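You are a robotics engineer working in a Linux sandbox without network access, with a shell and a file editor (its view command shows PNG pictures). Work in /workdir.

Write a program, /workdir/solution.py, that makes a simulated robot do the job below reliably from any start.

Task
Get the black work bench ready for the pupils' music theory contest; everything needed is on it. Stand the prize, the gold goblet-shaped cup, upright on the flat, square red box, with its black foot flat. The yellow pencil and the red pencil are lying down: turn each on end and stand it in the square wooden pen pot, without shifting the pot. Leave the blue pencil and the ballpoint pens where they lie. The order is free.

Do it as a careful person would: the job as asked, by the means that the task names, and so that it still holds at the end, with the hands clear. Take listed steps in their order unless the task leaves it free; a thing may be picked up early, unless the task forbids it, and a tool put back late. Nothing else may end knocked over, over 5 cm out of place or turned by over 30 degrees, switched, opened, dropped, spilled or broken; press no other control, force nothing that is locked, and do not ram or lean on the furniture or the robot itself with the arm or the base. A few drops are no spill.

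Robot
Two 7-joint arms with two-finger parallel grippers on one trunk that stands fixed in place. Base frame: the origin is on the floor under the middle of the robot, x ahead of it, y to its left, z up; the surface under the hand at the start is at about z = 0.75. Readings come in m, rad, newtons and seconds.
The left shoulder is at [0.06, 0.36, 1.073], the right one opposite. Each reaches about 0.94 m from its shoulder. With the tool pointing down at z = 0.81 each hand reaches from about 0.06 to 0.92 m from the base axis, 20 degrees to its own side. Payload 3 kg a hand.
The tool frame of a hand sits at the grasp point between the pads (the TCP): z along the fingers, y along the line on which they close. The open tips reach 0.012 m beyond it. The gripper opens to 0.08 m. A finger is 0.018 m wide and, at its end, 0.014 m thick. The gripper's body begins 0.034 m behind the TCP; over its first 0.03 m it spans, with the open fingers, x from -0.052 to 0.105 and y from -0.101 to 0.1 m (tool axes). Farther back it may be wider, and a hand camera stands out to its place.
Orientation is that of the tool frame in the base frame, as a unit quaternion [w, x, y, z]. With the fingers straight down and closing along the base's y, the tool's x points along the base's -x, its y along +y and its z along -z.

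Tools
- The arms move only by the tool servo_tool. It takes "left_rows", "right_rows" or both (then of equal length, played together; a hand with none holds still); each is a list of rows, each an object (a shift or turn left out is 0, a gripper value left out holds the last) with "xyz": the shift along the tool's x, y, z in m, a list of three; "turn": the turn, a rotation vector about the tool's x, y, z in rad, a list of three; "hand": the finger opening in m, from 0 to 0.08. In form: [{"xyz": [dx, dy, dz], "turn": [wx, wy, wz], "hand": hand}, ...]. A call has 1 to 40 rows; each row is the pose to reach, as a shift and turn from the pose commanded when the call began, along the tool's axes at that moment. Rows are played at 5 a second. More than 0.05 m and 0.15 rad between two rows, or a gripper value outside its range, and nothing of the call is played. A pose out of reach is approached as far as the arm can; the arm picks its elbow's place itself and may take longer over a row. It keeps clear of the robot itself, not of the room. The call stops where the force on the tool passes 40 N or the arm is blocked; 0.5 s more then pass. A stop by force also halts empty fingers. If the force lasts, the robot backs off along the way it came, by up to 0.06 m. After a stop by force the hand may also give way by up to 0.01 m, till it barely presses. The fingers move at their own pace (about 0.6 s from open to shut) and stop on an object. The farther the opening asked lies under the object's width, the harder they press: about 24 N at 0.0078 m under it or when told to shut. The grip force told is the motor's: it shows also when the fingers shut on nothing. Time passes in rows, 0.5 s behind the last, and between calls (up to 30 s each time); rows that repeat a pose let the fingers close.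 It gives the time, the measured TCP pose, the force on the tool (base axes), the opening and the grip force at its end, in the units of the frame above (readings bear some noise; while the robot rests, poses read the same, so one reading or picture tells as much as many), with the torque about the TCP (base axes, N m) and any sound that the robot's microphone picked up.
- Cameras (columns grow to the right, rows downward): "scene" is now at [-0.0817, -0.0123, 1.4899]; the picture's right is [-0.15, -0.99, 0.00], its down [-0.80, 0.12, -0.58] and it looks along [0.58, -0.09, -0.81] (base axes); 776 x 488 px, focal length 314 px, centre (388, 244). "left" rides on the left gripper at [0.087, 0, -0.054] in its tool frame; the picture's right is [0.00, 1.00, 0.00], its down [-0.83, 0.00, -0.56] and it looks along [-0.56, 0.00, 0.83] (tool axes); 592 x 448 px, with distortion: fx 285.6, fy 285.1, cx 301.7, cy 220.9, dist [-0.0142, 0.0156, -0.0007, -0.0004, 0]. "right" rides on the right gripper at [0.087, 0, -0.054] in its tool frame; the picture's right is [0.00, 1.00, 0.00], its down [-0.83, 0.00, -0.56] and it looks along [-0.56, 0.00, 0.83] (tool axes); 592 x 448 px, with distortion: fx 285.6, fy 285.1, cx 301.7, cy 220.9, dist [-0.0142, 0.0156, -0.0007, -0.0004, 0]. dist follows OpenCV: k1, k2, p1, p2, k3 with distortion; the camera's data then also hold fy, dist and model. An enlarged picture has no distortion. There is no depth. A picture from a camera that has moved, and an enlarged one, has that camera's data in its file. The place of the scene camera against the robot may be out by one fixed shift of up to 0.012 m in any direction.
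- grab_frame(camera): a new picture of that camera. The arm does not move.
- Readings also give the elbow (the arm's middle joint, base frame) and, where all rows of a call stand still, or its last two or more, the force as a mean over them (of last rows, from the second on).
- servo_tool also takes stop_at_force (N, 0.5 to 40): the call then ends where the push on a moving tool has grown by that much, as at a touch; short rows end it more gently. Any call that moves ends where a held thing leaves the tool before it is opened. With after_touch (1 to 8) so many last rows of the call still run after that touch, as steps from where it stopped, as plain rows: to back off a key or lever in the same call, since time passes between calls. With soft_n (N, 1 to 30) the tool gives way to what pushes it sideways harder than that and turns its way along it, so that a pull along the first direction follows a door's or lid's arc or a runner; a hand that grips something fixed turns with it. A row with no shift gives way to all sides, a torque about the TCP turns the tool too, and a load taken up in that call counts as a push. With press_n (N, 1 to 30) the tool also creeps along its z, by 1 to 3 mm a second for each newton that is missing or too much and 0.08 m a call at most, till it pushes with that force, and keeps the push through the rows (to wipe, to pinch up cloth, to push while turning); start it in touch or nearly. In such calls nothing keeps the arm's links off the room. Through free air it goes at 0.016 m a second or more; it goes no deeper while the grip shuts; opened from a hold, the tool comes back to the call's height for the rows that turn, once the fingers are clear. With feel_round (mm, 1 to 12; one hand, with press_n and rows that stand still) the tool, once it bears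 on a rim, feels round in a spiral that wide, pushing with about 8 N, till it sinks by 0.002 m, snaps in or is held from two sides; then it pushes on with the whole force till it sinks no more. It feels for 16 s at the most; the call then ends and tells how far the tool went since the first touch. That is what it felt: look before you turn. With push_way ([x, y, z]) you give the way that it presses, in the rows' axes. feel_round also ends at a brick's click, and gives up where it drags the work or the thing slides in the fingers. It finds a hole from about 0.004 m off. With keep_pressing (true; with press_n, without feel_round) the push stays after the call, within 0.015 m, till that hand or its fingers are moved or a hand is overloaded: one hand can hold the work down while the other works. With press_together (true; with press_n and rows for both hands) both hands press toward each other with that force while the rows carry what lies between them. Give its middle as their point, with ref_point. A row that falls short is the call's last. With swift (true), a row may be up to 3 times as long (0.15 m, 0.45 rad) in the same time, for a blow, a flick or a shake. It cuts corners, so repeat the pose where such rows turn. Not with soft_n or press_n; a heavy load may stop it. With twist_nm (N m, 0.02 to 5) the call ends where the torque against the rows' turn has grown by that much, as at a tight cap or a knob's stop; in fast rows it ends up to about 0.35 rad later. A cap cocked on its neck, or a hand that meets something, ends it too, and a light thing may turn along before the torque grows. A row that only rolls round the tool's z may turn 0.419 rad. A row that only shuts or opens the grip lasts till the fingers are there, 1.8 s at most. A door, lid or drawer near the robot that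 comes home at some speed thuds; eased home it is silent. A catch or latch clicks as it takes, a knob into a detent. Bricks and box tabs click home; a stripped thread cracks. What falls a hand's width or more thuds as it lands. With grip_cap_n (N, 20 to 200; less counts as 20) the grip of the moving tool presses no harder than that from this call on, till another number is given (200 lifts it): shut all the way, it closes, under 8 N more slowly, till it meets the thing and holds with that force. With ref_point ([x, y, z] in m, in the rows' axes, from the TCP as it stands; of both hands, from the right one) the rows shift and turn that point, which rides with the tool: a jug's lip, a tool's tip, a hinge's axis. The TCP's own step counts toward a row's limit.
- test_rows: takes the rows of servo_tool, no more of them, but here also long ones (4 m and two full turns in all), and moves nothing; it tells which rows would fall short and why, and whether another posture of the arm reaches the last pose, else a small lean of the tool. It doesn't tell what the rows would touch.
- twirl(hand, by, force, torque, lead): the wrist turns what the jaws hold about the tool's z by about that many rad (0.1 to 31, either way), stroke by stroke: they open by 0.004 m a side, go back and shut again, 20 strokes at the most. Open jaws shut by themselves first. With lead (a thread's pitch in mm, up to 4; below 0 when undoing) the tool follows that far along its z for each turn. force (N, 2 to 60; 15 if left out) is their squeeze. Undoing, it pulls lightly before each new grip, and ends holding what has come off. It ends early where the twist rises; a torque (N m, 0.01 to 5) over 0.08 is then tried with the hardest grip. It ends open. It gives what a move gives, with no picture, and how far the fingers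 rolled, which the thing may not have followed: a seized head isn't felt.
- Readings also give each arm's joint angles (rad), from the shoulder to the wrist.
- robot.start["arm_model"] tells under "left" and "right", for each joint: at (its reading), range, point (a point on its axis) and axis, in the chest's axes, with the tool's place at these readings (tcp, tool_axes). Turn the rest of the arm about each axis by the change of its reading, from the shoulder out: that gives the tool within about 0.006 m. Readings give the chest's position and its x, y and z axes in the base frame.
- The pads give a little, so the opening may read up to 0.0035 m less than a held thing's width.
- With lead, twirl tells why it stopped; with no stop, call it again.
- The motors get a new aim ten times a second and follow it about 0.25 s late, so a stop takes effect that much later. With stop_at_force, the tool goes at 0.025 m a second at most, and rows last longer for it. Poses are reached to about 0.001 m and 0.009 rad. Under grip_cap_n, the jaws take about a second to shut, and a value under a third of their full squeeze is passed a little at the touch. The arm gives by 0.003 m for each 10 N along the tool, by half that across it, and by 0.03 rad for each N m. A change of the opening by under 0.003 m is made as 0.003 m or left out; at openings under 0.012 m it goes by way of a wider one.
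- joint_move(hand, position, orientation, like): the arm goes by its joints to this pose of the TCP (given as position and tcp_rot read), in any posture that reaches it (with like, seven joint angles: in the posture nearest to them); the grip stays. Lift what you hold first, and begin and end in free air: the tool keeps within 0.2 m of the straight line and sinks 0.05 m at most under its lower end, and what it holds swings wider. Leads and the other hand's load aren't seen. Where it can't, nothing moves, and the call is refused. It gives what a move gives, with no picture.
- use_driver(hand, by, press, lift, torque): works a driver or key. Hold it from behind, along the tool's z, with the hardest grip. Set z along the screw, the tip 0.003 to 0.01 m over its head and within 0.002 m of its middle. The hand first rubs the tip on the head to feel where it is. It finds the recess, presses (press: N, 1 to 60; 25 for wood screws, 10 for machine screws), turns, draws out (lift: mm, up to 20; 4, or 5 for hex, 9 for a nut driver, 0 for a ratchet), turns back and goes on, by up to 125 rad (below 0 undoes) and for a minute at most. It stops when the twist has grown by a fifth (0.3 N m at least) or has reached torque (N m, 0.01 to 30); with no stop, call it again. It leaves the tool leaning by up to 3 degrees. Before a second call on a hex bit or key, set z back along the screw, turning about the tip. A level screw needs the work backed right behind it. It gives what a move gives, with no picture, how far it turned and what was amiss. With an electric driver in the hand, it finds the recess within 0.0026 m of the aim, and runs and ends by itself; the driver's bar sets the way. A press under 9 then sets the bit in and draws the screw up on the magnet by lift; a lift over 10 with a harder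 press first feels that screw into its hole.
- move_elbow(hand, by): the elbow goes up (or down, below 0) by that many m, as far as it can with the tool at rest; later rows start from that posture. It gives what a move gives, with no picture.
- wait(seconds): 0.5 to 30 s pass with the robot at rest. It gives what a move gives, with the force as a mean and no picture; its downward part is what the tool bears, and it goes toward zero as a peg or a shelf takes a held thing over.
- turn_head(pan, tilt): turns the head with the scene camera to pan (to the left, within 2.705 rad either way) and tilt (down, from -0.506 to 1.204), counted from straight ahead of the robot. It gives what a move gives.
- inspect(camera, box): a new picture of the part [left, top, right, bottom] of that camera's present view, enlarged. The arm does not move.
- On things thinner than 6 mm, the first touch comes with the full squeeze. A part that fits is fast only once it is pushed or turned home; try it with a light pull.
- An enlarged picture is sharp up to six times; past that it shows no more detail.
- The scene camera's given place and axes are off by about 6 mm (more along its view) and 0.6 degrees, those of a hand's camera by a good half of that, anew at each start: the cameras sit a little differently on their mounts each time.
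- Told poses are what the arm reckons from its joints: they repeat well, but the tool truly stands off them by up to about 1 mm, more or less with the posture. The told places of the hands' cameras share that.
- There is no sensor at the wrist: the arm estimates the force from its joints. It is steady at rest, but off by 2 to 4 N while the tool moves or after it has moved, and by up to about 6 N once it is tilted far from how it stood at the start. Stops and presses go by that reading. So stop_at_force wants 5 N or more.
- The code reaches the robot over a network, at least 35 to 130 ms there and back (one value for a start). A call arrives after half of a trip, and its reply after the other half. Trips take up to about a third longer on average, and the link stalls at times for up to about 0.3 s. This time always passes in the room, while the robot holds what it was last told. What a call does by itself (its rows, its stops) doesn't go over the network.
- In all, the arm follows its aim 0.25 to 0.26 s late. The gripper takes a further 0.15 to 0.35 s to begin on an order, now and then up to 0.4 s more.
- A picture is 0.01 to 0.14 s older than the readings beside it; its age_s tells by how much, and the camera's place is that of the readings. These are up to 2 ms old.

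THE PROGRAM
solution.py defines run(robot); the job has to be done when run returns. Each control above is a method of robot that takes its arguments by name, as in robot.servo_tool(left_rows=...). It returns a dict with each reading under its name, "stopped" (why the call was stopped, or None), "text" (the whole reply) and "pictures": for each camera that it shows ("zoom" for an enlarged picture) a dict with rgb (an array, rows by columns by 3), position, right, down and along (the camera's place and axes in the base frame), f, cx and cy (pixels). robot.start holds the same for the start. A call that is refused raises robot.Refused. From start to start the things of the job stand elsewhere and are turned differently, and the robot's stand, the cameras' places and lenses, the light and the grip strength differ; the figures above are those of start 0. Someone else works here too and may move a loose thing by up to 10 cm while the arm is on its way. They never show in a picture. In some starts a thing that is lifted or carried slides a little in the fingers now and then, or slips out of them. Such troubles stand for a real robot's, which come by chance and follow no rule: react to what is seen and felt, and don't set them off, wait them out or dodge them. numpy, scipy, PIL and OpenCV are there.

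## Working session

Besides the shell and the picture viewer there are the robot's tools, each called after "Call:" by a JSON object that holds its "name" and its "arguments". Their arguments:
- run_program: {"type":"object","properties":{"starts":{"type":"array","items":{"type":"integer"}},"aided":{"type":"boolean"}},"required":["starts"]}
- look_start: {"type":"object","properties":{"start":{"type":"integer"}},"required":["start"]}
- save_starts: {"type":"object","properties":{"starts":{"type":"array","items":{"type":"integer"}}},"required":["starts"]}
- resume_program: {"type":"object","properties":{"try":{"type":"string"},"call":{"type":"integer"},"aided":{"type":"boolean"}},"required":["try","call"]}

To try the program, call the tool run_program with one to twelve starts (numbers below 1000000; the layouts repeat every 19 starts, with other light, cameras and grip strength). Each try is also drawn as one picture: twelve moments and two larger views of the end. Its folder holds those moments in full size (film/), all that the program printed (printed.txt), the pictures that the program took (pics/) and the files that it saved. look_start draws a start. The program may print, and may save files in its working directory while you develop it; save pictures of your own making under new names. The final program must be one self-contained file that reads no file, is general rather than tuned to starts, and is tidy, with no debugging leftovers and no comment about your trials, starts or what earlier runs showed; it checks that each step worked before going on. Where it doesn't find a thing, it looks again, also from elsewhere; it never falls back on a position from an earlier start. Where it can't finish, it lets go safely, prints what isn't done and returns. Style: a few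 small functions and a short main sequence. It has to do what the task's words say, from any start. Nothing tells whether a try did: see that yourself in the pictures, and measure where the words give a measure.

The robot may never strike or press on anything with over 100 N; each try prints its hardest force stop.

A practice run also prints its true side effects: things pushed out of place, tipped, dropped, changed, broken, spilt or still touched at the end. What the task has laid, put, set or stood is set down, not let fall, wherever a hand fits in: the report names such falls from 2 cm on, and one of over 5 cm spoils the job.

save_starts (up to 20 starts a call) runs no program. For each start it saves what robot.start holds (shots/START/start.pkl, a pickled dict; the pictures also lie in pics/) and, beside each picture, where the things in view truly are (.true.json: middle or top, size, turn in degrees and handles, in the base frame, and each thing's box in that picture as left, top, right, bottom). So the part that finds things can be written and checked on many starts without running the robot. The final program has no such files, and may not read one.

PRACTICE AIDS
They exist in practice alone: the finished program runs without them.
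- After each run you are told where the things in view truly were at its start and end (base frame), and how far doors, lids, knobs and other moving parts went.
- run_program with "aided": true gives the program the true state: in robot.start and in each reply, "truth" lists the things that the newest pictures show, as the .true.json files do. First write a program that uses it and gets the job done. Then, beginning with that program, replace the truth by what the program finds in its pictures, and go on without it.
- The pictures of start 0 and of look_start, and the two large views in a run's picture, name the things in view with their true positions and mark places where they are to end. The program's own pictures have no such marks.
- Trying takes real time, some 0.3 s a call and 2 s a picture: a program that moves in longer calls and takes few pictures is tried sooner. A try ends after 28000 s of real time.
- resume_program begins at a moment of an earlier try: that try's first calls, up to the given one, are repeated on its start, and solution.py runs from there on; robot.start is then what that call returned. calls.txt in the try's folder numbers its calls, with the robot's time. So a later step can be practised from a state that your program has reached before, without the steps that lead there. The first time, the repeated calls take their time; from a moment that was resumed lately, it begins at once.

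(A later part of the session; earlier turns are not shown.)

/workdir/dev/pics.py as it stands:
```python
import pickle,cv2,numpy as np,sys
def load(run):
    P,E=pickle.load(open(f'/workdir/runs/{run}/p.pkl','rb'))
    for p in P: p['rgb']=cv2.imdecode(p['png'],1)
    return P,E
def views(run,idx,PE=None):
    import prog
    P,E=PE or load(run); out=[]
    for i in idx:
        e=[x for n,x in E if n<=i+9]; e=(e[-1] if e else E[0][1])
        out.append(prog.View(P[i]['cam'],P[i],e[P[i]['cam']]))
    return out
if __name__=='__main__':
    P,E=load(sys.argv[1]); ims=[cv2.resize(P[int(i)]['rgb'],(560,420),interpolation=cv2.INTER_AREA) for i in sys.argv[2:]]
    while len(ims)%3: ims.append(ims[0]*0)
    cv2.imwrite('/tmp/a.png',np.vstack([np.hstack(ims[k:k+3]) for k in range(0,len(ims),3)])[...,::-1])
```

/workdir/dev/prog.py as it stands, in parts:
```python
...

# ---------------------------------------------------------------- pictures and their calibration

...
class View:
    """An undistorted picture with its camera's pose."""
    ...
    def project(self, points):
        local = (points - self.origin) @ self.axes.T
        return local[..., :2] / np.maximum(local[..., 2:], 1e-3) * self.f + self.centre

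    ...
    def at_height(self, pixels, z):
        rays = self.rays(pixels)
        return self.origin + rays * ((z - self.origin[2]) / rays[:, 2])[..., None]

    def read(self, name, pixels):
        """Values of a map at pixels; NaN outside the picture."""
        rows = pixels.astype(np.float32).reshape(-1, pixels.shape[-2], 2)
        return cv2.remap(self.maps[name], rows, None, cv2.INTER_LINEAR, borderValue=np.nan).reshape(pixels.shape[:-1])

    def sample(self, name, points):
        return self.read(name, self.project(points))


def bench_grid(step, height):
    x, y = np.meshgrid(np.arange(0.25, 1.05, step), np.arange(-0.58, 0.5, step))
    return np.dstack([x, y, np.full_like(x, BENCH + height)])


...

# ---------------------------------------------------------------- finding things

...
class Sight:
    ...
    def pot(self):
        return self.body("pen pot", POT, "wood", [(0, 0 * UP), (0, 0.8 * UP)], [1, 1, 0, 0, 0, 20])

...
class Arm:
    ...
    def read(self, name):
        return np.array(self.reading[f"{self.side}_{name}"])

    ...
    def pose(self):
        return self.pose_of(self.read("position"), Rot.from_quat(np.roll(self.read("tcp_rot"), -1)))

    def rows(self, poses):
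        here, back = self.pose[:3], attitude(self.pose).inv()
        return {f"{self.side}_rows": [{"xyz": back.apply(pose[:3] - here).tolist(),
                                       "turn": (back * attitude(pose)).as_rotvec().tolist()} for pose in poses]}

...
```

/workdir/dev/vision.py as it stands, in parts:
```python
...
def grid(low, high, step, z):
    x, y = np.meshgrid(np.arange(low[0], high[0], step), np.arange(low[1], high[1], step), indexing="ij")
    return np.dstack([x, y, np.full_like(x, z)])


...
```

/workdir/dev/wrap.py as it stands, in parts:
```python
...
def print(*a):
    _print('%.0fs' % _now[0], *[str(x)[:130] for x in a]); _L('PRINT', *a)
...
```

View /tmp/a.png

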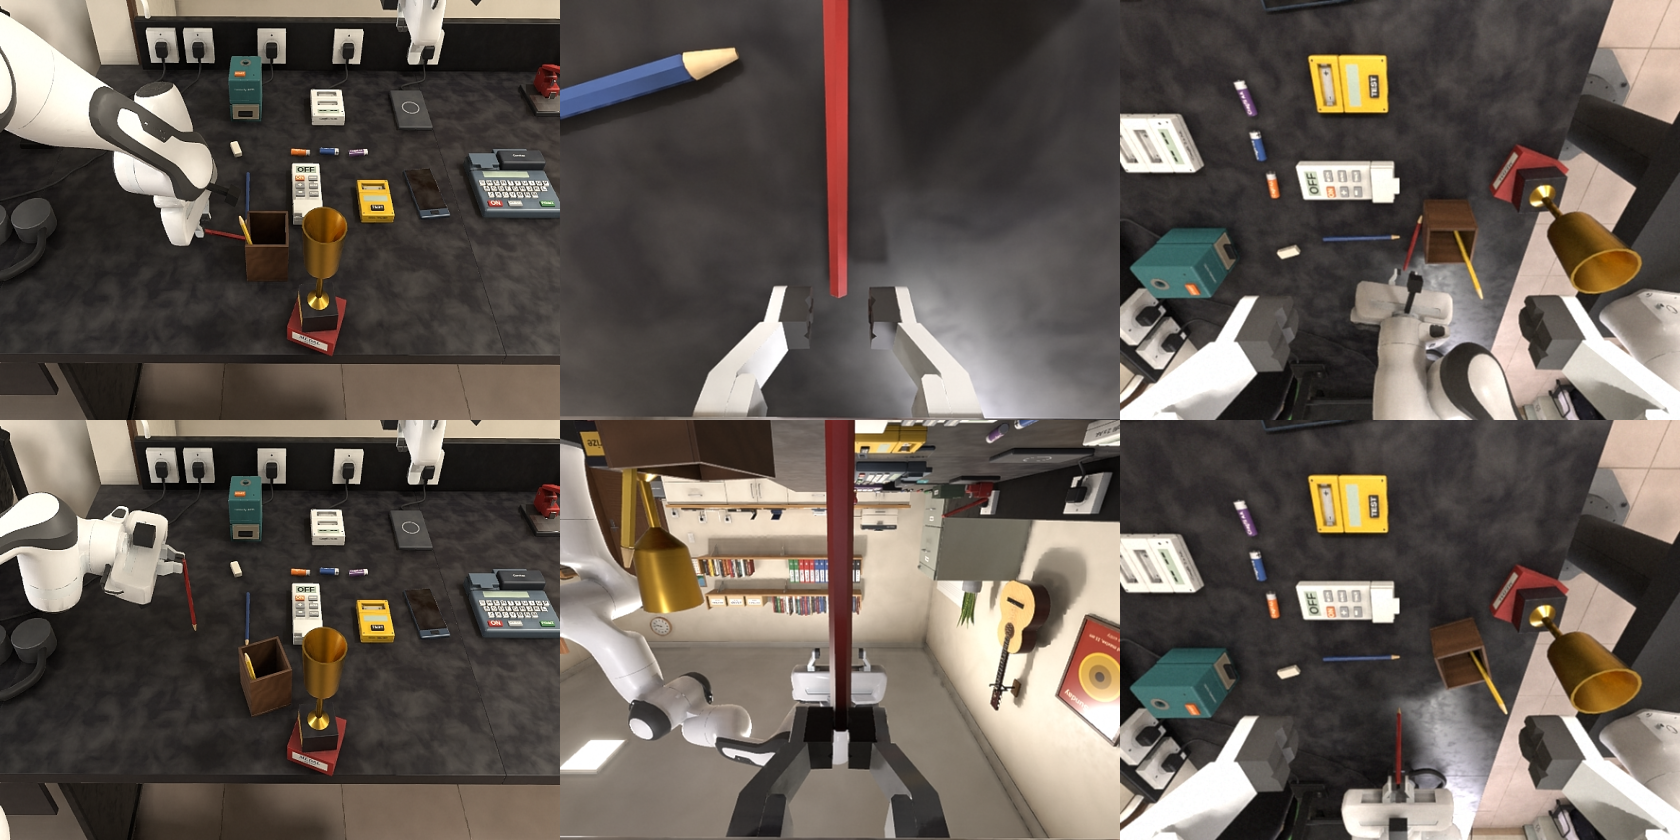

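```bash
cd /workdir && cp dev/prog.py dev/prog_v1.py && python3 - <<'EOF'
src=open('dev/prog_v1.py').read()
a=src.index('# ---------------------------------------------------------------- pictures and their calibration')
b=src.index('# ---------------------------------------------------------------- finding things')
open('dev/p2_pictures.py','w').write(src[a:b])
EOF
cat > dev/p1_head.py <<'EOF'
"""Stand the gold cup on the red box, and the yellow and the red pencil in the pen pot.

A hand's pose is (x, y, z, yaw, tilt, roll), angles in degrees: at 0, 0, 0 the fingers point down and
close along y; a tilt above 0 swings the hand's camera down. The pot and the box are given as bodies,
(x, y, z, rotation vector); the cup and the pencils by their two ends, the upper one first.
"""
from itertools import combinations, product

import cv2
import numpy as np
from scipy.optimize import least_squares, minimize
from scipy.spatial.transform import Rotation as Rot

UP = np.array([0.0, 0.0, 1.0])
BENCH, ABOVE_ALL = 0.75, 1.02
CUP_H, CUP_R, FOOT_R = 0.2, 0.036, 0.044
BOX_H, BOX_HALF = 0.035, 0.045
POT_H, POT_HALF, POT_WALL = 0.09, 0.0425, 0.005
PAINT, CONE = 0.14, 0.02  # a pencil's painted length and its bare tip
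OPEN, CUP_GRIP, PENCIL_OPENING, PENCIL_RELEASE = 0.08, 0.061, 0.02, 0.036
THINGS = ("pot", "box", "cup", "yellow", "red")
ATTEMPTS = 10

# hue range in degrees, saturation range, and the chroma from which a pixel counts in full
COLOURS = {"red": ((-14, 11), (0.3, 0.95), 0.2), "yellow": ((37, 72), (0.3, 0.95), 0.25),
           "gold": ((18, 54), (0.55, 1.2), 0.05), "wood": ((13, 34), (0.3, 0.8), 0.02)}

# poses of the left hand, mirrored for the right one; the last is out of the other hand's way
VIEWPOINTS = np.array([[0.52, 0.15, 1.13, 0, 5, 0], [0.68, 0.16, 1.1, -80, -30, 0],
                       [0.76, 0.14, 1.12, -165, -30, 0], [0.66, 0.36, 1.13, -90, 5, 0]])


class Retry(Exception):
    """A step did not work out."""


def require(condition, problem):
    if not condition:
        raise Retry(problem)


# ---------------------------------------------------------------- geometry

def unit(v):
    return v / (np.linalg.norm(v, axis=-1, keepdims=True) + 1e-12)


def distance(a, b):
    return np.linalg.norm(a - b, axis=-1)


def lean(ends):
    return np.degrees(np.arccos(np.clip(unit(ends[0] - ends[1])[2], -1, 1)))


def lattice(low, high, step):
    """Points that fill a cuboid."""
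    ticks = [np.linspace(a, b, int((b - a) / step + 1.5)) for a, b in zip(low, high)]
    return np.stack(np.meshgrid(*ticks), -1).reshape(-1, len(low))


def block(half, low, high, step):
    return lattice((-half, -half, low), (half, half, high), step)


def rings(*radii_and_heights):
    turns = np.linspace(0, 2 * np.pi, 32, endpoint=False)
    return np.array([(r * np.cos(a), r * np.sin(a), z) for r, z in radii_and_heights for a in turns])


def placed(points, body):
    return Rot.from_rotvec(body[3:]).apply(points) + body[:3]


def body_along(ends):
    """The body at the first end whose z axis points away from the second."""
    return np.r_[ends[0], Rot.align_vectors([ends[0] - ends[1]], [UP])[0].as_rotvec()]


def attitude(pose):
    return Rot.from_euler("ZXY", [pose[3], pose[5], 180 - pose[4]], degrees=True)


def in_base(points, pose):
    return attitude(pose).apply(points) + pose[:3]


def in_hand(points, pose):
    return attitude(pose).inv().apply(points - pose[:3])


def raised(pose, by):
    return pose + [0, 0, by, 0, 0, 0]


def hand_shape(opening):
    """Fingers, body, rear box, camera and wrist, as points in the tool's axes."""
    finger = lattice((-0.009, opening / 2, -0.034), (0.009, opening / 2 + 0.014, 0.012), 0.004)
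    return np.vstack([finger, finger * [1, -1, 1], lattice((-0.022, -0.102, -0.1), (0.022, 0.102, -0.034), 0.008),
                      lattice((-0.052, -0.02, -0.085), (-0.03, 0.02, -0.05), 0.008),
                      lattice((0.07, -0.016, -0.075), (0.105, 0.016, -0.042), 0.008), block(0.042, -0.2, -0.1, 0.014)])


def solid(name, thing):
    """Points that fill a thing."""
    if name == "box":
        return placed(block(BOX_HALF, 0, BOX_H, 0.003), thing)
    if name == "pot":
        points = block(POT_HALF, 0, POT_H, 0.0025)
        return placed(points[np.abs(points[:, :2]).max(1) > POT_HALF - POT_WALL - 0.001], thing)
    points = block(FOOT_R, -CUP_H, 0, 0.004) if name == "cup" else block(0.002, -PAINT - CONE, CONE, 0.002)
    return placed(points[np.hypot(points[:, 0], points[:, 1]) <= FOOT_R], body_along(thing))


class Relief:
    """The height of whatever stands on the bench, on a grid."""
    CELL, CORNER, SHAPE = 0.002, np.array([0.1, -0.8]), (550, 800)

    def __init__(self, points):
        self.heights = {0: np.zeros(self.SHAPE, np.float32)}
        np.maximum.at(self.heights[0], self.cells(points), points[:, 2])

    def cells(self, points):
        return tuple(np.clip(np.rint((points[:, :2] - self.CORNER) / self.CELL).astype(int), 0, np.array(self.SHAPE) - 1).T)

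    def headroom(self, points, margin):
        """How far points can sink before they meet something, with a margin all round it."""
        if margin not in self.heights:
            size = 2 * round(margin / self.CELL) + 1
            self.heights[margin] = cv2.dilate(self.heights[0], cv2.getStructuringElement(cv2.MORPH_ELLIPSE, (size, size)))
        return (points[:, 2] - self.heights[margin][self.cells(points)]).min() - margin

    def room(self, points):
        """The widest margin with which points can come straight down to where they are."""
        return next((margin for margin in (0.02, 0.012, 0.008, 0.004, 0.002) if self.headroom(points, margin) > 0), 0)


EOF
cat > dev/p3_find.py <<'EOF'
# ---------------------------------------------------------------- finding things

# a body's colour and its convex parts, each with the weight of its outline
LOOKS = {"pot": ("wood", [(block(POT_HALF, 0, POT_H, 0.07), 1)]), "box": ("red", [(block(BOX_HALF, 0, BOX_H, 0.07), 1)]),
         "cup": ("gold", [(rings((CUP_R, 0), (0.0305, -0.078), (0.006, -0.1)), 0.7),
                          (rings((0.0055, -0.1), (0.0055, -0.155)), 0.15), (rings((0.0055, -0.155), (0.02, -0.165)), 0.15)])}
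SLIDING, TURNING, FREE = np.array([[1, 1, 0, 0, 0, 0], [1, 1, 0, 0, 0, 20], [1, 1, 1, 15, 15, 0]])


def climb(score, x, steps):
    """The parameters near x with the best score; those whose step is 0 stay as they are."""
    moves = np.diag(steps)[np.nonzero(steps)]
    options = {"initial_simplex": np.eye(len(moves) + 1, len(moves), -1), "xatol": 0.05, "fatol": 2e-3}
    return x + minimize(lambda k: -score(x + k @ moves), 0 * moves[:, 0], method="Nelder-Mead", options=options).x @ moves


def contrast(corners, view, colour, reach):
    """How much more of a colour lies within reach inside a convex outline than outside it."""
    hull = cv2.convexHull(view.project(corners).astype(np.float32))[:, 0].astype(float)
    hull = np.vstack([hull, hull[:1]])
    length = np.r_[0, np.cumsum(distance(hull[1:], hull[:-1]))]
    edge = np.column_stack([np.interp(np.linspace(0, length[-1], 121), length, hull[:, k]) for k in (0, 1)])
    along = np.diff(edge, axis=0)
    out = unit(along[:, ::-1] * [1, -1]) * max(1.5, reach * view.f / distance(corners[0], view.origin))
    values = view.read(colour, edge[:-1] + along / 2 + np.linspace(-1, 1, 6)[:, None, None] * out)
    return np.nansum(values[:3].mean(0) - values[3:].mean(0)) / 120


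def outline_fits(parts, body, views, colour, reach):
    parts = [(placed(corners, body), weight) for corners, weight in parts]
    return np.array([sum(weight * contrast(corners, view, colour, reach) for corners, weight in parts) for view in views])


def refine(parts, body, freedom, views, colour, reach):
    """Fit a body's outline to the views, the near ones above all."""
    weights = np.array([0.4 / distance(view.origin, body[:3]) for view in views])
    return climb(lambda b: weights @ outline_fits(parts, b, views, colour, reach), body, freedom * reach)


def polish(name, body, freedom, views):
    """The exact pose of a body that is roughly known, and how well each view shows it."""
    colour, parts = LOOKS[name]
    for channel, reach in ((colour, 0.008), ("warm", 0.004), ("warm", 0.002)):
        body = refine(parts, body, freedom, views, channel, reach)
    return body, outline_fits(parts, body, views, colour, 0.008)


def search(name, views, postures, freedom, near=None):
    """Like polish, from a search in each (height, rotation) over the whole bench or near a place."""
    colour, (main, *_), guesses = *LOOKS[name], []
    inside = np.random.default_rng(0).dirichlet(np.full(len(main[0]), 2 / len(main[0])), 30) @ main[0]
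    for height, rotation in postures:
        spots = bench_grid(0.012, height).reshape(-1, 3)
        spots = spots if near is None else spots[distance(spots[:, :2], near[:2]) < 0.13]
        points = spots[:, None] + Rot.from_rotvec(rotation).apply(inside)
        cover = np.nansum([view.sample(colour, points) for view in views], (0, 2))
        for _ in range(3):
            spot = spots[cover.argmax()]
            cover[distance(spots, spot) < 0.06] = -1
            guesses.append(np.r_[spot, rotation])
        guesses += [] if near is None else [np.r_[near[:2], spot[2], rotation]]

    def fit(body):
        return outline_fits([main], body, views, colour, 0.02).sum()

    guesses = sorted(guesses, key=fit)[-5 if near is None else -2:]
    return polish(name, max((refine([main], body, freedom, views, colour, 0.015) for body in guesses), key=fit), freedom, views)


def shown(fits, views=2):
    """Whether one view shows a thing clearly, and so many at least in part."""
    return max(fits) > 0.35 and sorted(fits)[-views] > 0.15


def find_square(name, views, last):
    """The pot or the box, near where it was last seen or else anywhere."""
    if last is not None:
        body, fits = search(name, views, [(0, last[3:]), (0, last[3:] + 0.8 * UP)], TURNING, near=last)
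        if shown(fits, views=1):
            return body
    body, fits = search(name, views, [(0, 0 * UP), (0, 0.8 * UP)], TURNING)
    return body if shown(fits) else None


def find_cup(views, last, held):
    """The middles of the cup's rim and of its sole, whether it stands, lies or is held."""
    def ends(body):
        return placed(np.outer([0, -CUP_H], UP), body)

    if held:
        body, fits = polish("cup", body_along(last), FREE, views)
        return ends(body) if shown(fits) else None
    upright = [(CUP_H + level, 0 * UP) for level in (0, BOX_H)]
    if last is not None:
        body, fits = search("cup", views, upright, SLIDING, near=last[0])
        if np.sum(fits > 0.35) >= max(2, len(views) // 2):
            return ends(body)
    fallen = [(height, angle * np.array([np.cos(way), np.sin(way), 0]))
              for height, angle in ((0.036, 1.55), (0.15, 0.85)) for way in np.arange(8) * np.pi / 4]
    (body, fits), (other, other_fits) = search("cup", views, upright, SLIDING), search("cup", views, fallen + upright, FREE)
    if fits.sum() < 0.8 * other_fits.sum():
        body, fits = other, other_fits
    return ends(body) if shown(fits) else None


def stripe(ends, view, colour):
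    """How much of each segment (..., 2, 3) is a stripe of a colour, with a bonus where that ends with it."""
    axis, ticks = np.diff(ends, axis=-2), np.r_[-0.04, -0.02, -0.007, 0.007, 0.02, 0.04]
    points = ends[..., :1, :] + np.r_[np.linspace(0.02, 0.98, 30), ticks, 1 - ticks][:, None] * axis
    side = unit(np.cross(axis, points - view.origin))
    left, *on, right = (view.sample(colour, points + d * side) for d in (-0.008, -0.003, 0, 0.003, 0.008))
    values = np.mean(on, 0) - np.maximum(left, right)
    steps = values[..., 30:].reshape(*values.shape[:-1], 2, 6) @ np.sign(ticks) / 3
    return np.nansum(values[..., :30], -1) / 30 + 0.12 * np.nansum(steps, -1)


def slender_patches(view, colour):
    """The pixels at both ends of the longest slender patches of a colour."""
    patches = []
    for outline in cv2.findContours(np.uint8(view.maps[colour] > 0.4), cv2.RETR_EXTERNAL, cv2.CHAIN_APPROX_NONE)[0]:
        middle = outline[:, 0].mean(0)
        axes = np.linalg.svd(outline[:, 0] - middle, full_matrices=False)[2]
        spread = (outline[:, 0] - middle) @ axes.T
        if np.ptp(spread[:, 0]) > max(12, 2.5 * np.ptp(spread[:, -1])):
            patches.append(middle + np.outer([spread[:, 0].min(), spread[:, 0].max()], axes[0]))
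    return sorted(patches, key=lambda ends: -distance(*ends))[:5]


def find_pencil(colour, views, last):
    """Both ends of a pencil's paint, whether it lies, stands or is held."""
    def fit(ends):
        return sum(stripe(ends, view, colour) for view in views) - 50 * np.maximum(0, BENCH - ends[..., 2].min(-1))

    def whole(ends):
        return ends.mean(0) + np.outer([-PAINT / 2, PAINT / 2], unit(ends[1] - ends[0]))

    def slid(ends):
        options = ends + np.linspace(-0.6, 0.6, 57)[:, None, None] * (ends[1] - ends[0])
        return options[fit(options).argmax()]

    def settled(ends):
        return whole(climb(lambda x: fit(whole(x.reshape(2, 3))), ends.ravel(), [0.003] * 6).reshape(2, 3))

    heights, guesses = lattice([BENCH] * 2, [ABOVE_ALL] * 2, 0.006), [] if last is None else [slid(settled(last))]
    for view, patch in ((view, patch) for view in views for patch in slender_patches(view, colour)):
        pieces = view.at_height(patch, heights)
        pieces = pieces[distance(pieces[:, 0], pieces[:, 1]) < PAINT + CONE]
        guesses += [slid(whole(pieces[fit(pieces).argmax()]))] if len(pieces) else []
    if guesses:
        ends = settled(slid(settled(max(guesses, key=fit))))
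        if shown([1.5 * stripe(ends, view, colour) for view in views]):
            return ends[np.argsort(-ends[:, 2])]
    return None


def find(name, views, last=None, held=False):
    """A thing's place in these views, or None."""
    if name == "cup":
        return find_cup(views, last, held)
    return (find_square if name in LOOKS else find_pencil)(name, views, last)


EOF
cat > dev/bench.py <<'EOF'
import sys,time,importlib; sys.path.insert(0,'/workdir/dev')
src=''.join(open(f'/workdir/dev/{f}.py').read() for f in ('p1_head','p2_pictures','p3_find'))
exec(src)
from pics import load
np.set_printoptions(precision=3,suppress=True,linewidth=200)
_shown=shown; LF=[]
def shown(fits,views=2): LF.append(np.array(fits)); return _shown(fits,views)
KEY={'pot':'pen pot','box':'medal box','cup':'cup trophy','yellow':'pencil','red':'pencil'}
def looks(P):
    i=0
    while i<len(P):
        c=[p['cam'][0] for p in P[i:i+9]]
        if ''.join(c)=='llllrrrrs': yield list(range(i,i+9)); i+=9
        else: yield list(range(i,i+3)); i+=3
def err(name,th,truth):
    c=th.mean(0) if th.ndim==2 else th[:3]+[0,0,0.045 if name=='pot' else 0.017]
    T=[t for t in truth if t['name']==KEY[name]]
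    if not T: return '?'
    t=min(T,key=lambda t:distance(c,np.array(t['centre']))); e=(c-t['centre'])*1000
    if KEY[name]=='pencil':
        ax=unit(th[0]-th[1]); al=e@ax; return 'al%+.0f/%.1f L%.0f(%d)'%(abs(al)-10,np.linalg.norm(e-al*ax),lean(th),t['tilt'])
    if name=='cup': return '%.1f L%.0f(%d)'%(np.linalg.norm(e),lean(th),t['tilt'])
    return '%.1f y%+.0f'%(np.linalg.norm(e),(np.degrees(th[5])-t['yaw']+45)%90-45)
if __name__=='__main__':
  P,E=load(sys.argv[1]); known={}; names=sys.argv[3:] or THINGS
  for idx in list(looks(P))[:int(sys.argv[2])]:
    e=[x for n,x in E if n<=idx[-1]+1][-1]
    V=[View(P[i]['cam'],P[i],e[P[i]['cam']]) for i in idx]; truth=[t for i in idx[-3:] for t in P[i]['truth']]; out='%3d/%d'%(idx[-1],len(idx))
    for n in names:
        t=time.process_time(); LF.clear(); th=find(n,V,known.get(n)); dt=time.process_time()-t
        f='/'.join('%d'%(100*x) for x in LF[-1]) if LF and len(idx)==3 else ''
        out+=' | %s %s %s %.1fs'%(n[0],'NONE' if th is None else err(n,th,truth),f,dt)
        if th is not None: known[n]=th
    print(out,flush=True)
EOF
export OMP_NUM_THREADS=1 OPENBLAS_NUM_THREADS=1; (python3 dev/bench.py 007_start2 30 > /tmp/b1.txt 2>&1 &  python3 dev/bench.py 007_start11 30 > /tmp/b2.txt 2>&1; wait); cat /tmp/b1.txt /tmp/b2.txt
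```

```text
  8/9 | p ?  0.6s | b 1.4 y-0  0.6s | c 1.8 L0(0)  3.3s | y al+2/0.4 L90(30)  2.5s | r al+1/0.3 L90(30)  1.9s
 11/3 | p 0.9 y-0 80/59/56 0.1s | b 1.4 y-0 76/81/0 0.1s | c 1.7 L0(0)  0.1s | y al+2/0.6 L89(30) 159/153/163 0.4s | r al+0/0.1 L89(30) 169/168/173 0.3s
 14/3 | p 0.6 y-0 80/61/40 0.1s | b 1.5 y-0 75/81/0 0.1s | c 2.4 L0(0)  0.1s | y al+2/0.6 L89(30) 159/153/158 0.4s | r al+0/0.4 L90(30) 170/169/176 0.3s
 17/3 | p 0.1 y-0 80/59/49 0.1s | b 1.4 y-0 76/81/0 0.1s | c 5.8 L1(0) 46/47/37 1.4s | y al+2/0.5 L89(30) 159/154/164 0.4s | r al+0/0.1 L89(30) 171/171/174 0.3s
 20/3 | p 0.5 y-0 73/49/43 0.1s | b 1.8 y-0 58/52/49 0.1s | c 2.7 L1(1) 42/22/35 1.3s | y al+0/0.5 L89(30) 160/153/30 0.5s | r al+1/0.2 L90(30) 171/168/0 0.3s
 23/3 | p 0.3 y-0 72/49/48 0.1s | b 2.1 y-0 57/57/44 0.1s | c NONE 29/-2/34 1.4s | y al-3/0.4 L89(30) 157/153/60 0.5s | r al+1/0.2 L90(30) 172/168/0 0.3s
 26/3 | p ? 79/66/46 0.1s | b 1.1 y+0 51/54/46 0.1s | c 1.6 L0(0)  0.1s | y al+1/0.4 L90(30) 156/142/131 0.4s | r al+1/0.5 L90(30) 164/158/113 0.3s
 29/3 | p 1.2 y+1 77/8/64 0.1s | b 2.3 y-1 51/0/44 0.1s | c 2.6 L0(0)  0.1s | y al+4/1.4 L90(30) 0/129/112 0.3s | r al+1/0.4 L90(30) 48/126/127 0.3s
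 32/3 | p 1.6 y+1 80/8/53 0.1s | b 2.3 y-0 50/2/45 0.1s | c 1.9 L0(0)  0.1s | y al+2/1.0 L1(90) 153/91/148 0.3s | r al+1/0.4 L90(30) 170/0/153 0.3s
 35/3 | p 1.3 y+0 76/0/67 0.1s | b 2.3 y-0 50/0/44 0.1s | c 2.1 L0(0)  0.1s | y al-4/4.4 L11(94) -7/79/166 0.3s | r al+1/0.7 L90(30) 143/0/156 0.4s
 38/3 | p ? 74/62/44 0.1s | b 1.0 y+1 51/48/45 0.1s | c 1.2 L0(0) 69/27/34 1.3s | y al-5/0.7 L14(105) 74/75/99 0.4s | r al+1/0.3 L90(30) 165/157/129 0.3s
 41/3 | p 1.3 y-1 75/7/60 0.1s | b 2.1 y-0 51/0/43 0.1s | c 2.6 L0(0)  0.1s | y al-8/3.0 L11(105) 68/0/157 0.3s | r al+1/1.0 L90(30) 19/134/114 0.3s
 44/3 | p ? 74/58/49 0.1s | b 1.0 y+0 52/48/45 0.1s | c 1.5 L0(0)  0.1s | y al-5/0.5 L15(105) 74/72/93 0.4s | r al+1/0.9 L88(150) 114/144/40 0.3s
 47/3 | p 2.1 y-0 74/0/74 0.1s | b 2.1 y-0 51/0/44 0.1s | c 2.4 L0(0)  0.1s | y al-7/2.6 L12(105) 67/0/154 0.4s | r al+4/1.2 L89(150) 88/141/143 0.3s
 50/3 | p 1.3 y+0 79/18/62 0.1s | b 2.1 y-1 52/0/43 0.1s | c 2.1 L0(0)  0.1s | y al-6/1.9 L15(105) 74/55/132 0.4s | r al-3/0.4 L1(89) 157/73/161 0.3s
 53/3 | p 1.8 y-0 82/0/69 0.1s | b 2.2 y-0 49/0/44 0.1s | c 2.4 L0(0)  0.1s | y al-6/1.5 L14(105) 76/0/141 0.3s | r al-5/0.2 L4(91) 128/79/155 0.3s
 56/3 | p ? 77/64/54 0.1s | b 0.8 y-0 51/37/46 0.1s | c 1.2 L0(0) 70/27/34 1.3s | y al+22/1.2 L17(105) 78/52/114 0.3s | r al+3/1.5 L12(92) 102/102/66 0.3s
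  8/9 | p ?  0.6s | b 0.1 y-0  0.6s | c 0.6 L0(0)  3.6s | y al+3/0.2 L90(30)  2.1s | r al+1/0.2 L89(30)  1.8s
 11/3 | p 0.8 y-1 84/43/88 0.1s | b 0.2 y-1 75/63/51 0.1s | c 0.3 L0(0)  0.1s | y al-5/0.4 L90(30) 132/150/105 0.3s | r al+2/0.3 L90(30) 163/166/40 0.3s
 14/3 | p 0.6 y-0 73/43/73 0.1s | b 0.4 y-1 75/64/28 0.1s | c 1.2 L0(0)  0.1s | y al-5/0.4 L90(30) 134/150/11 0.3s | r al+1/0.3 L90(30) 162/168/0 0.3s
 17/3 | p 0.9 y-1 83/43/88 0.1s | b 0.3 y-1 76/63/52 0.1s | c 5.1 L1(0) 45/46/41 1.4s | y al-6/0.2 L90(30) 134/150/149 0.3s | r al+1/0.3 L90(30) 161/164/49 0.4s
 20/3 | p ? 75/46/0 0.1s | b 2.2 y-1 46/45/61 0.1s | c 3.6 L0(0) 49/37/38 1.4s | y al-5/0.3 L90(30) 133/149/0 0.3s | r al+2/0.2 L89(30) 164/164/0 0.3s
 23/3 | p ? 82/50/39 0.1s | b 1.4 y-0 44/44/44 0.1s | c 1.5 L0(0)  0.1s | y al+3/0.3 L90(30) 136/142/136 0.4s | r al+1/0.4 L90(30) 160/164/136 0.3s
 26/3 | p 2.0 y+1 80/5/61 0.1s | b 1.6 y-1 53/0/6 0.1s | c NONE 77/0/0 1.2s | y al-9/0.8 L89(30) 13/150/90 0.3s | r al+2/0.4 L89(30) 48/122/127 0.3s
 29/3 | p ? 80/59/42 0.1s | b 1.6 y-0 42/20/42 0.1s | c 1.4 L0(0)  0.1s | y al+2/0.2 L90(90) 144/148/134 0.3s | r al+2/0.4 L90(30) 163/162/124 0.3s
 32/3 | p 2.4 y+1 79/1/61 0.1s | b 1.6 y-2 52/0/7 0.1s | c NONE 78/0/0 1.2s | y al-10/0.5 L89(90) 14/143/55 0.4s | r al+1/0.3 L89(30) 160/26/163 0.3s
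 35/3 | p 3.7 y+2 70/4/60 0.1s | b 1.5 y-2 52/14/7 0.1s | c 1.8 L0(0)  0.1s | y al+0/0.5 L0(90) 148/85/152 0.3s | r al+2/0.7 L89(30) 164/0/158 0.3s
 38/3 | p 2.4 y+1 74/0/59 0.1s | b 1.5 y-2 52/0/7 0.1s | c 2.4 L0(0)  0.1s | y al+4/0.4 L4(92) 149/77/160 0.2s | r al+1/0.8 L90(30) 143/0/164 0.3s
 41/3 | p ? 80/52/39 0.1s | b 1.5 y-1 43/31/42 0.1s | c 1.8 L0(0)  0.1s | y al-4/1.1 L29(110) 66/78/57 0.4s | r al+2/0.3 L90(30) 163/160/132 0.3s
 44/3 | p ? 78/51/40 0.1s | b 1.4 y-1 43/28/43 0.1s | c 1.5 L0(0)  0.1s | y al-9/1.5 L31(110) 71/80/58 0.4s | r al+1/0.3 L90(30) 159/162/143 0.3s
 47/3 | p 1.7 y-1 82/5/54 0.1s | b 1.7 y-1 53/0/7 0.1s | c NONE 77/0/0 1.2s | y al+11/0.5 L27(110) 74/0/131 0.2s | r al-1/0.6 L89(30) 80/106/77 0.4s
 50/3 | p ? 79/51/40 0.1s | b 1.8 y-0 43/19/43 0.1s | c 1.5 L0(0)  0.1s | y al-0/0.7 L28(110) 81/62/50 0.3s | r al+1/0.2 L90(30) 166/163/110 0.3s
 53/3 | p ? 79/54/41 0.1s | b 1.5 y-1 43/17/42 0.1s | c 1.7 L0(0)  0.1s | y al+0/1.4 L29(110) 80/62/49 0.3s | r al+0/0.3 L90(30) 166/162/115 0.3s
 56/3 | p ? 78/50/42 0.1s | b 1.4 y-1 44/17/43 0.1s | c 1.6 L0(0)  0.1s | y al-1/1.0 L28(110) 80/61/55 0.3s | r al+1/0.2 L90(30) 168/165/112 0.3s
 59/3 | p ? 79/55/40 0.1s | b 1.4 y-1 44/18/44 0.1s | c 1.8 L0(0)  0.1s | y al-1/0.6 L28(110) 80/59/54 0.3s | r al+0/0.1 L90(30) 167/161/125 0.3s
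 62/3 | p ? 77/46/40 0.1s | b 1.8 y-0 41/18/43 0.1s | c 1.6 L0(0)  0.1s | y al-0/1.0 L28(110) 80/62/54 0.3s | r al+1/0.1 L90(30) 167/161/116 0.3s
 65/3 | p 1.3 y+0 84/0/56 0.1s | b 1.5 y-1 52/0/4 0.1s | c NONE 78/0/0 1.2s | y al+13/1.5 L29(110) 73/0/130 0.3s | r al+1/0.5 L90(30) 157/139/109 0.4s
 68/3 | p 1.0 y-0 84/5/57 0.1s | b 1.4 y-1 53/14/4 0.1s | c 1.8 L0(0)  0.1s | y al-6/0.9 L28(110) 69/66/128 0.3s | r al+0/0.2 L1(91) 154/64/159 0.3s
 71/3 | p ? 79/52/41 0.1s | b 1.6 y-1 42/20/42 0.1s | c 1.6 L0(0)  0.1s | y al-5/0.9 L29(110) 67/79/54 0.3s | r al-2/0.6 L89(30) 168/160/10 0.2s
 74/3 | p 2.1 y-0 81/0/58 0.1s | b 1.6 y-1 52/0/6 0.1s | c NONE 77/0/0 1.2s | y al+12/1.1 L28(110) 72/0/134 0.3s | r al-3/0.8 L87(30) 135/128/4 0.3s
 77/3 | p 1.4 y-1 83/4/56 0.1s | b 1.6 y-1 53/15/6 0.1s | c 1.8 L0(0)  0.1s | y al-6/0.4 L28(110) 69/67/129 0.3s | r al+1/0.2 L0(90) 158/78/147 0.2s
 80/3 | p 1.8 y+0 82/0/58 0.1s | b 1.7 y-1 53/0/6 0.1s | c 1.8 L0(0)  0.1s | y al+13/0.8 L28(110) 72/0/132 0.3s | r al-2/1.1 L5(95) 152/82/117 0.3s
 83/3 | p ? 76/45/41 0.1s | b 1.7 y-0 42/30/42 0.1s | c 1.7 L0(0)  0.1s | y al-0/1.4 L29(110) 80/61/51 0.4s | r al-1/0.7 L13(102) 132/78/54 0.3s
```

```bash
cd /workdir && cat > dev/draw.py <<'EOF'
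import sys; sys.path.insert(0,'/workdir/dev')
from bench import *
def sheet(run,lasts,name,channel):
    P,E=load(run); rows=[]
    for last in lasts:
        idx=[last-2,last-1,last]; e=[x for n,x in E if n<=last+1][-1]
        V=[View(P[i]['cam'],P[i],e[P[i]['cam']]) for i in idx]
        t=[t for i in idx for t in P[i]['truth'] if t['name']==KEY[name]][0]
        body=np.r_[np.array(t['centre'])+[0,0,0.1],0,0,0]; row=[]
        print(last,outline_fits(LOOKS[name][1],body,V,'gold',0.008),outline_fits(LOOKS[name][1],body,V,'warm',0.004),outline_fits(LOOKS[name][1],body,V,'warm',0.002))
        for v,i in zip(V,idx):
            pts=np.vstack([v.project(placed(c,body)) for c,w in LOOKS[name][1]]); lo,hi=pts.min(0),pts.max(0); c=(lo+hi)/2; r=min(max(hi-lo)*0.65,400)
            M=np.array([[130/r,0,130-130/r*c[0]],[0,130/r,130-130/r*c[1]]])
            a=cv2.warpAffine(P[i]['rgb'],M,(260,260)); b=cv2.cvtColor(cv2.warpAffine(np.uint8(np.clip(v.maps[channel],0,1)*255),M,(260,260)),cv2.COLOR_GRAY2RGB)
            for cc,w in LOOKS[name][1]:
                h=cv2.convexHull(np.int32(v.project(placed(cc,body))@M[:,:2].T+M[:,2])); cv2.polylines(b,[h],True,(0,255,0))
            row+=[a,b]
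        rows.append(np.hstack(row))
    cv2.imwrite('/tmp/a.png',np.vstack(rows)[...,::-1])
sheet(sys.argv[1],list(map(int,sys.argv[2:])),'cup','gold')
EOF
python3 dev/draw.py 007_start2 14 17 23 38
```

```text
14 [0.351 0.477 0.337] [0.11  0.142 0.086] [0.064 0.118 0.045]
17 [0.432 0.457 0.346] [0.135 0.13  0.104] [0.08  0.104 0.059]
23 [0.327 0.199 0.295] [0.103 0.039 0.086] [0.058 0.03  0.047]
38 [0.682 0.259 0.357] [0.25  0.06  0.095] [0.148 0.049 0.061]
```

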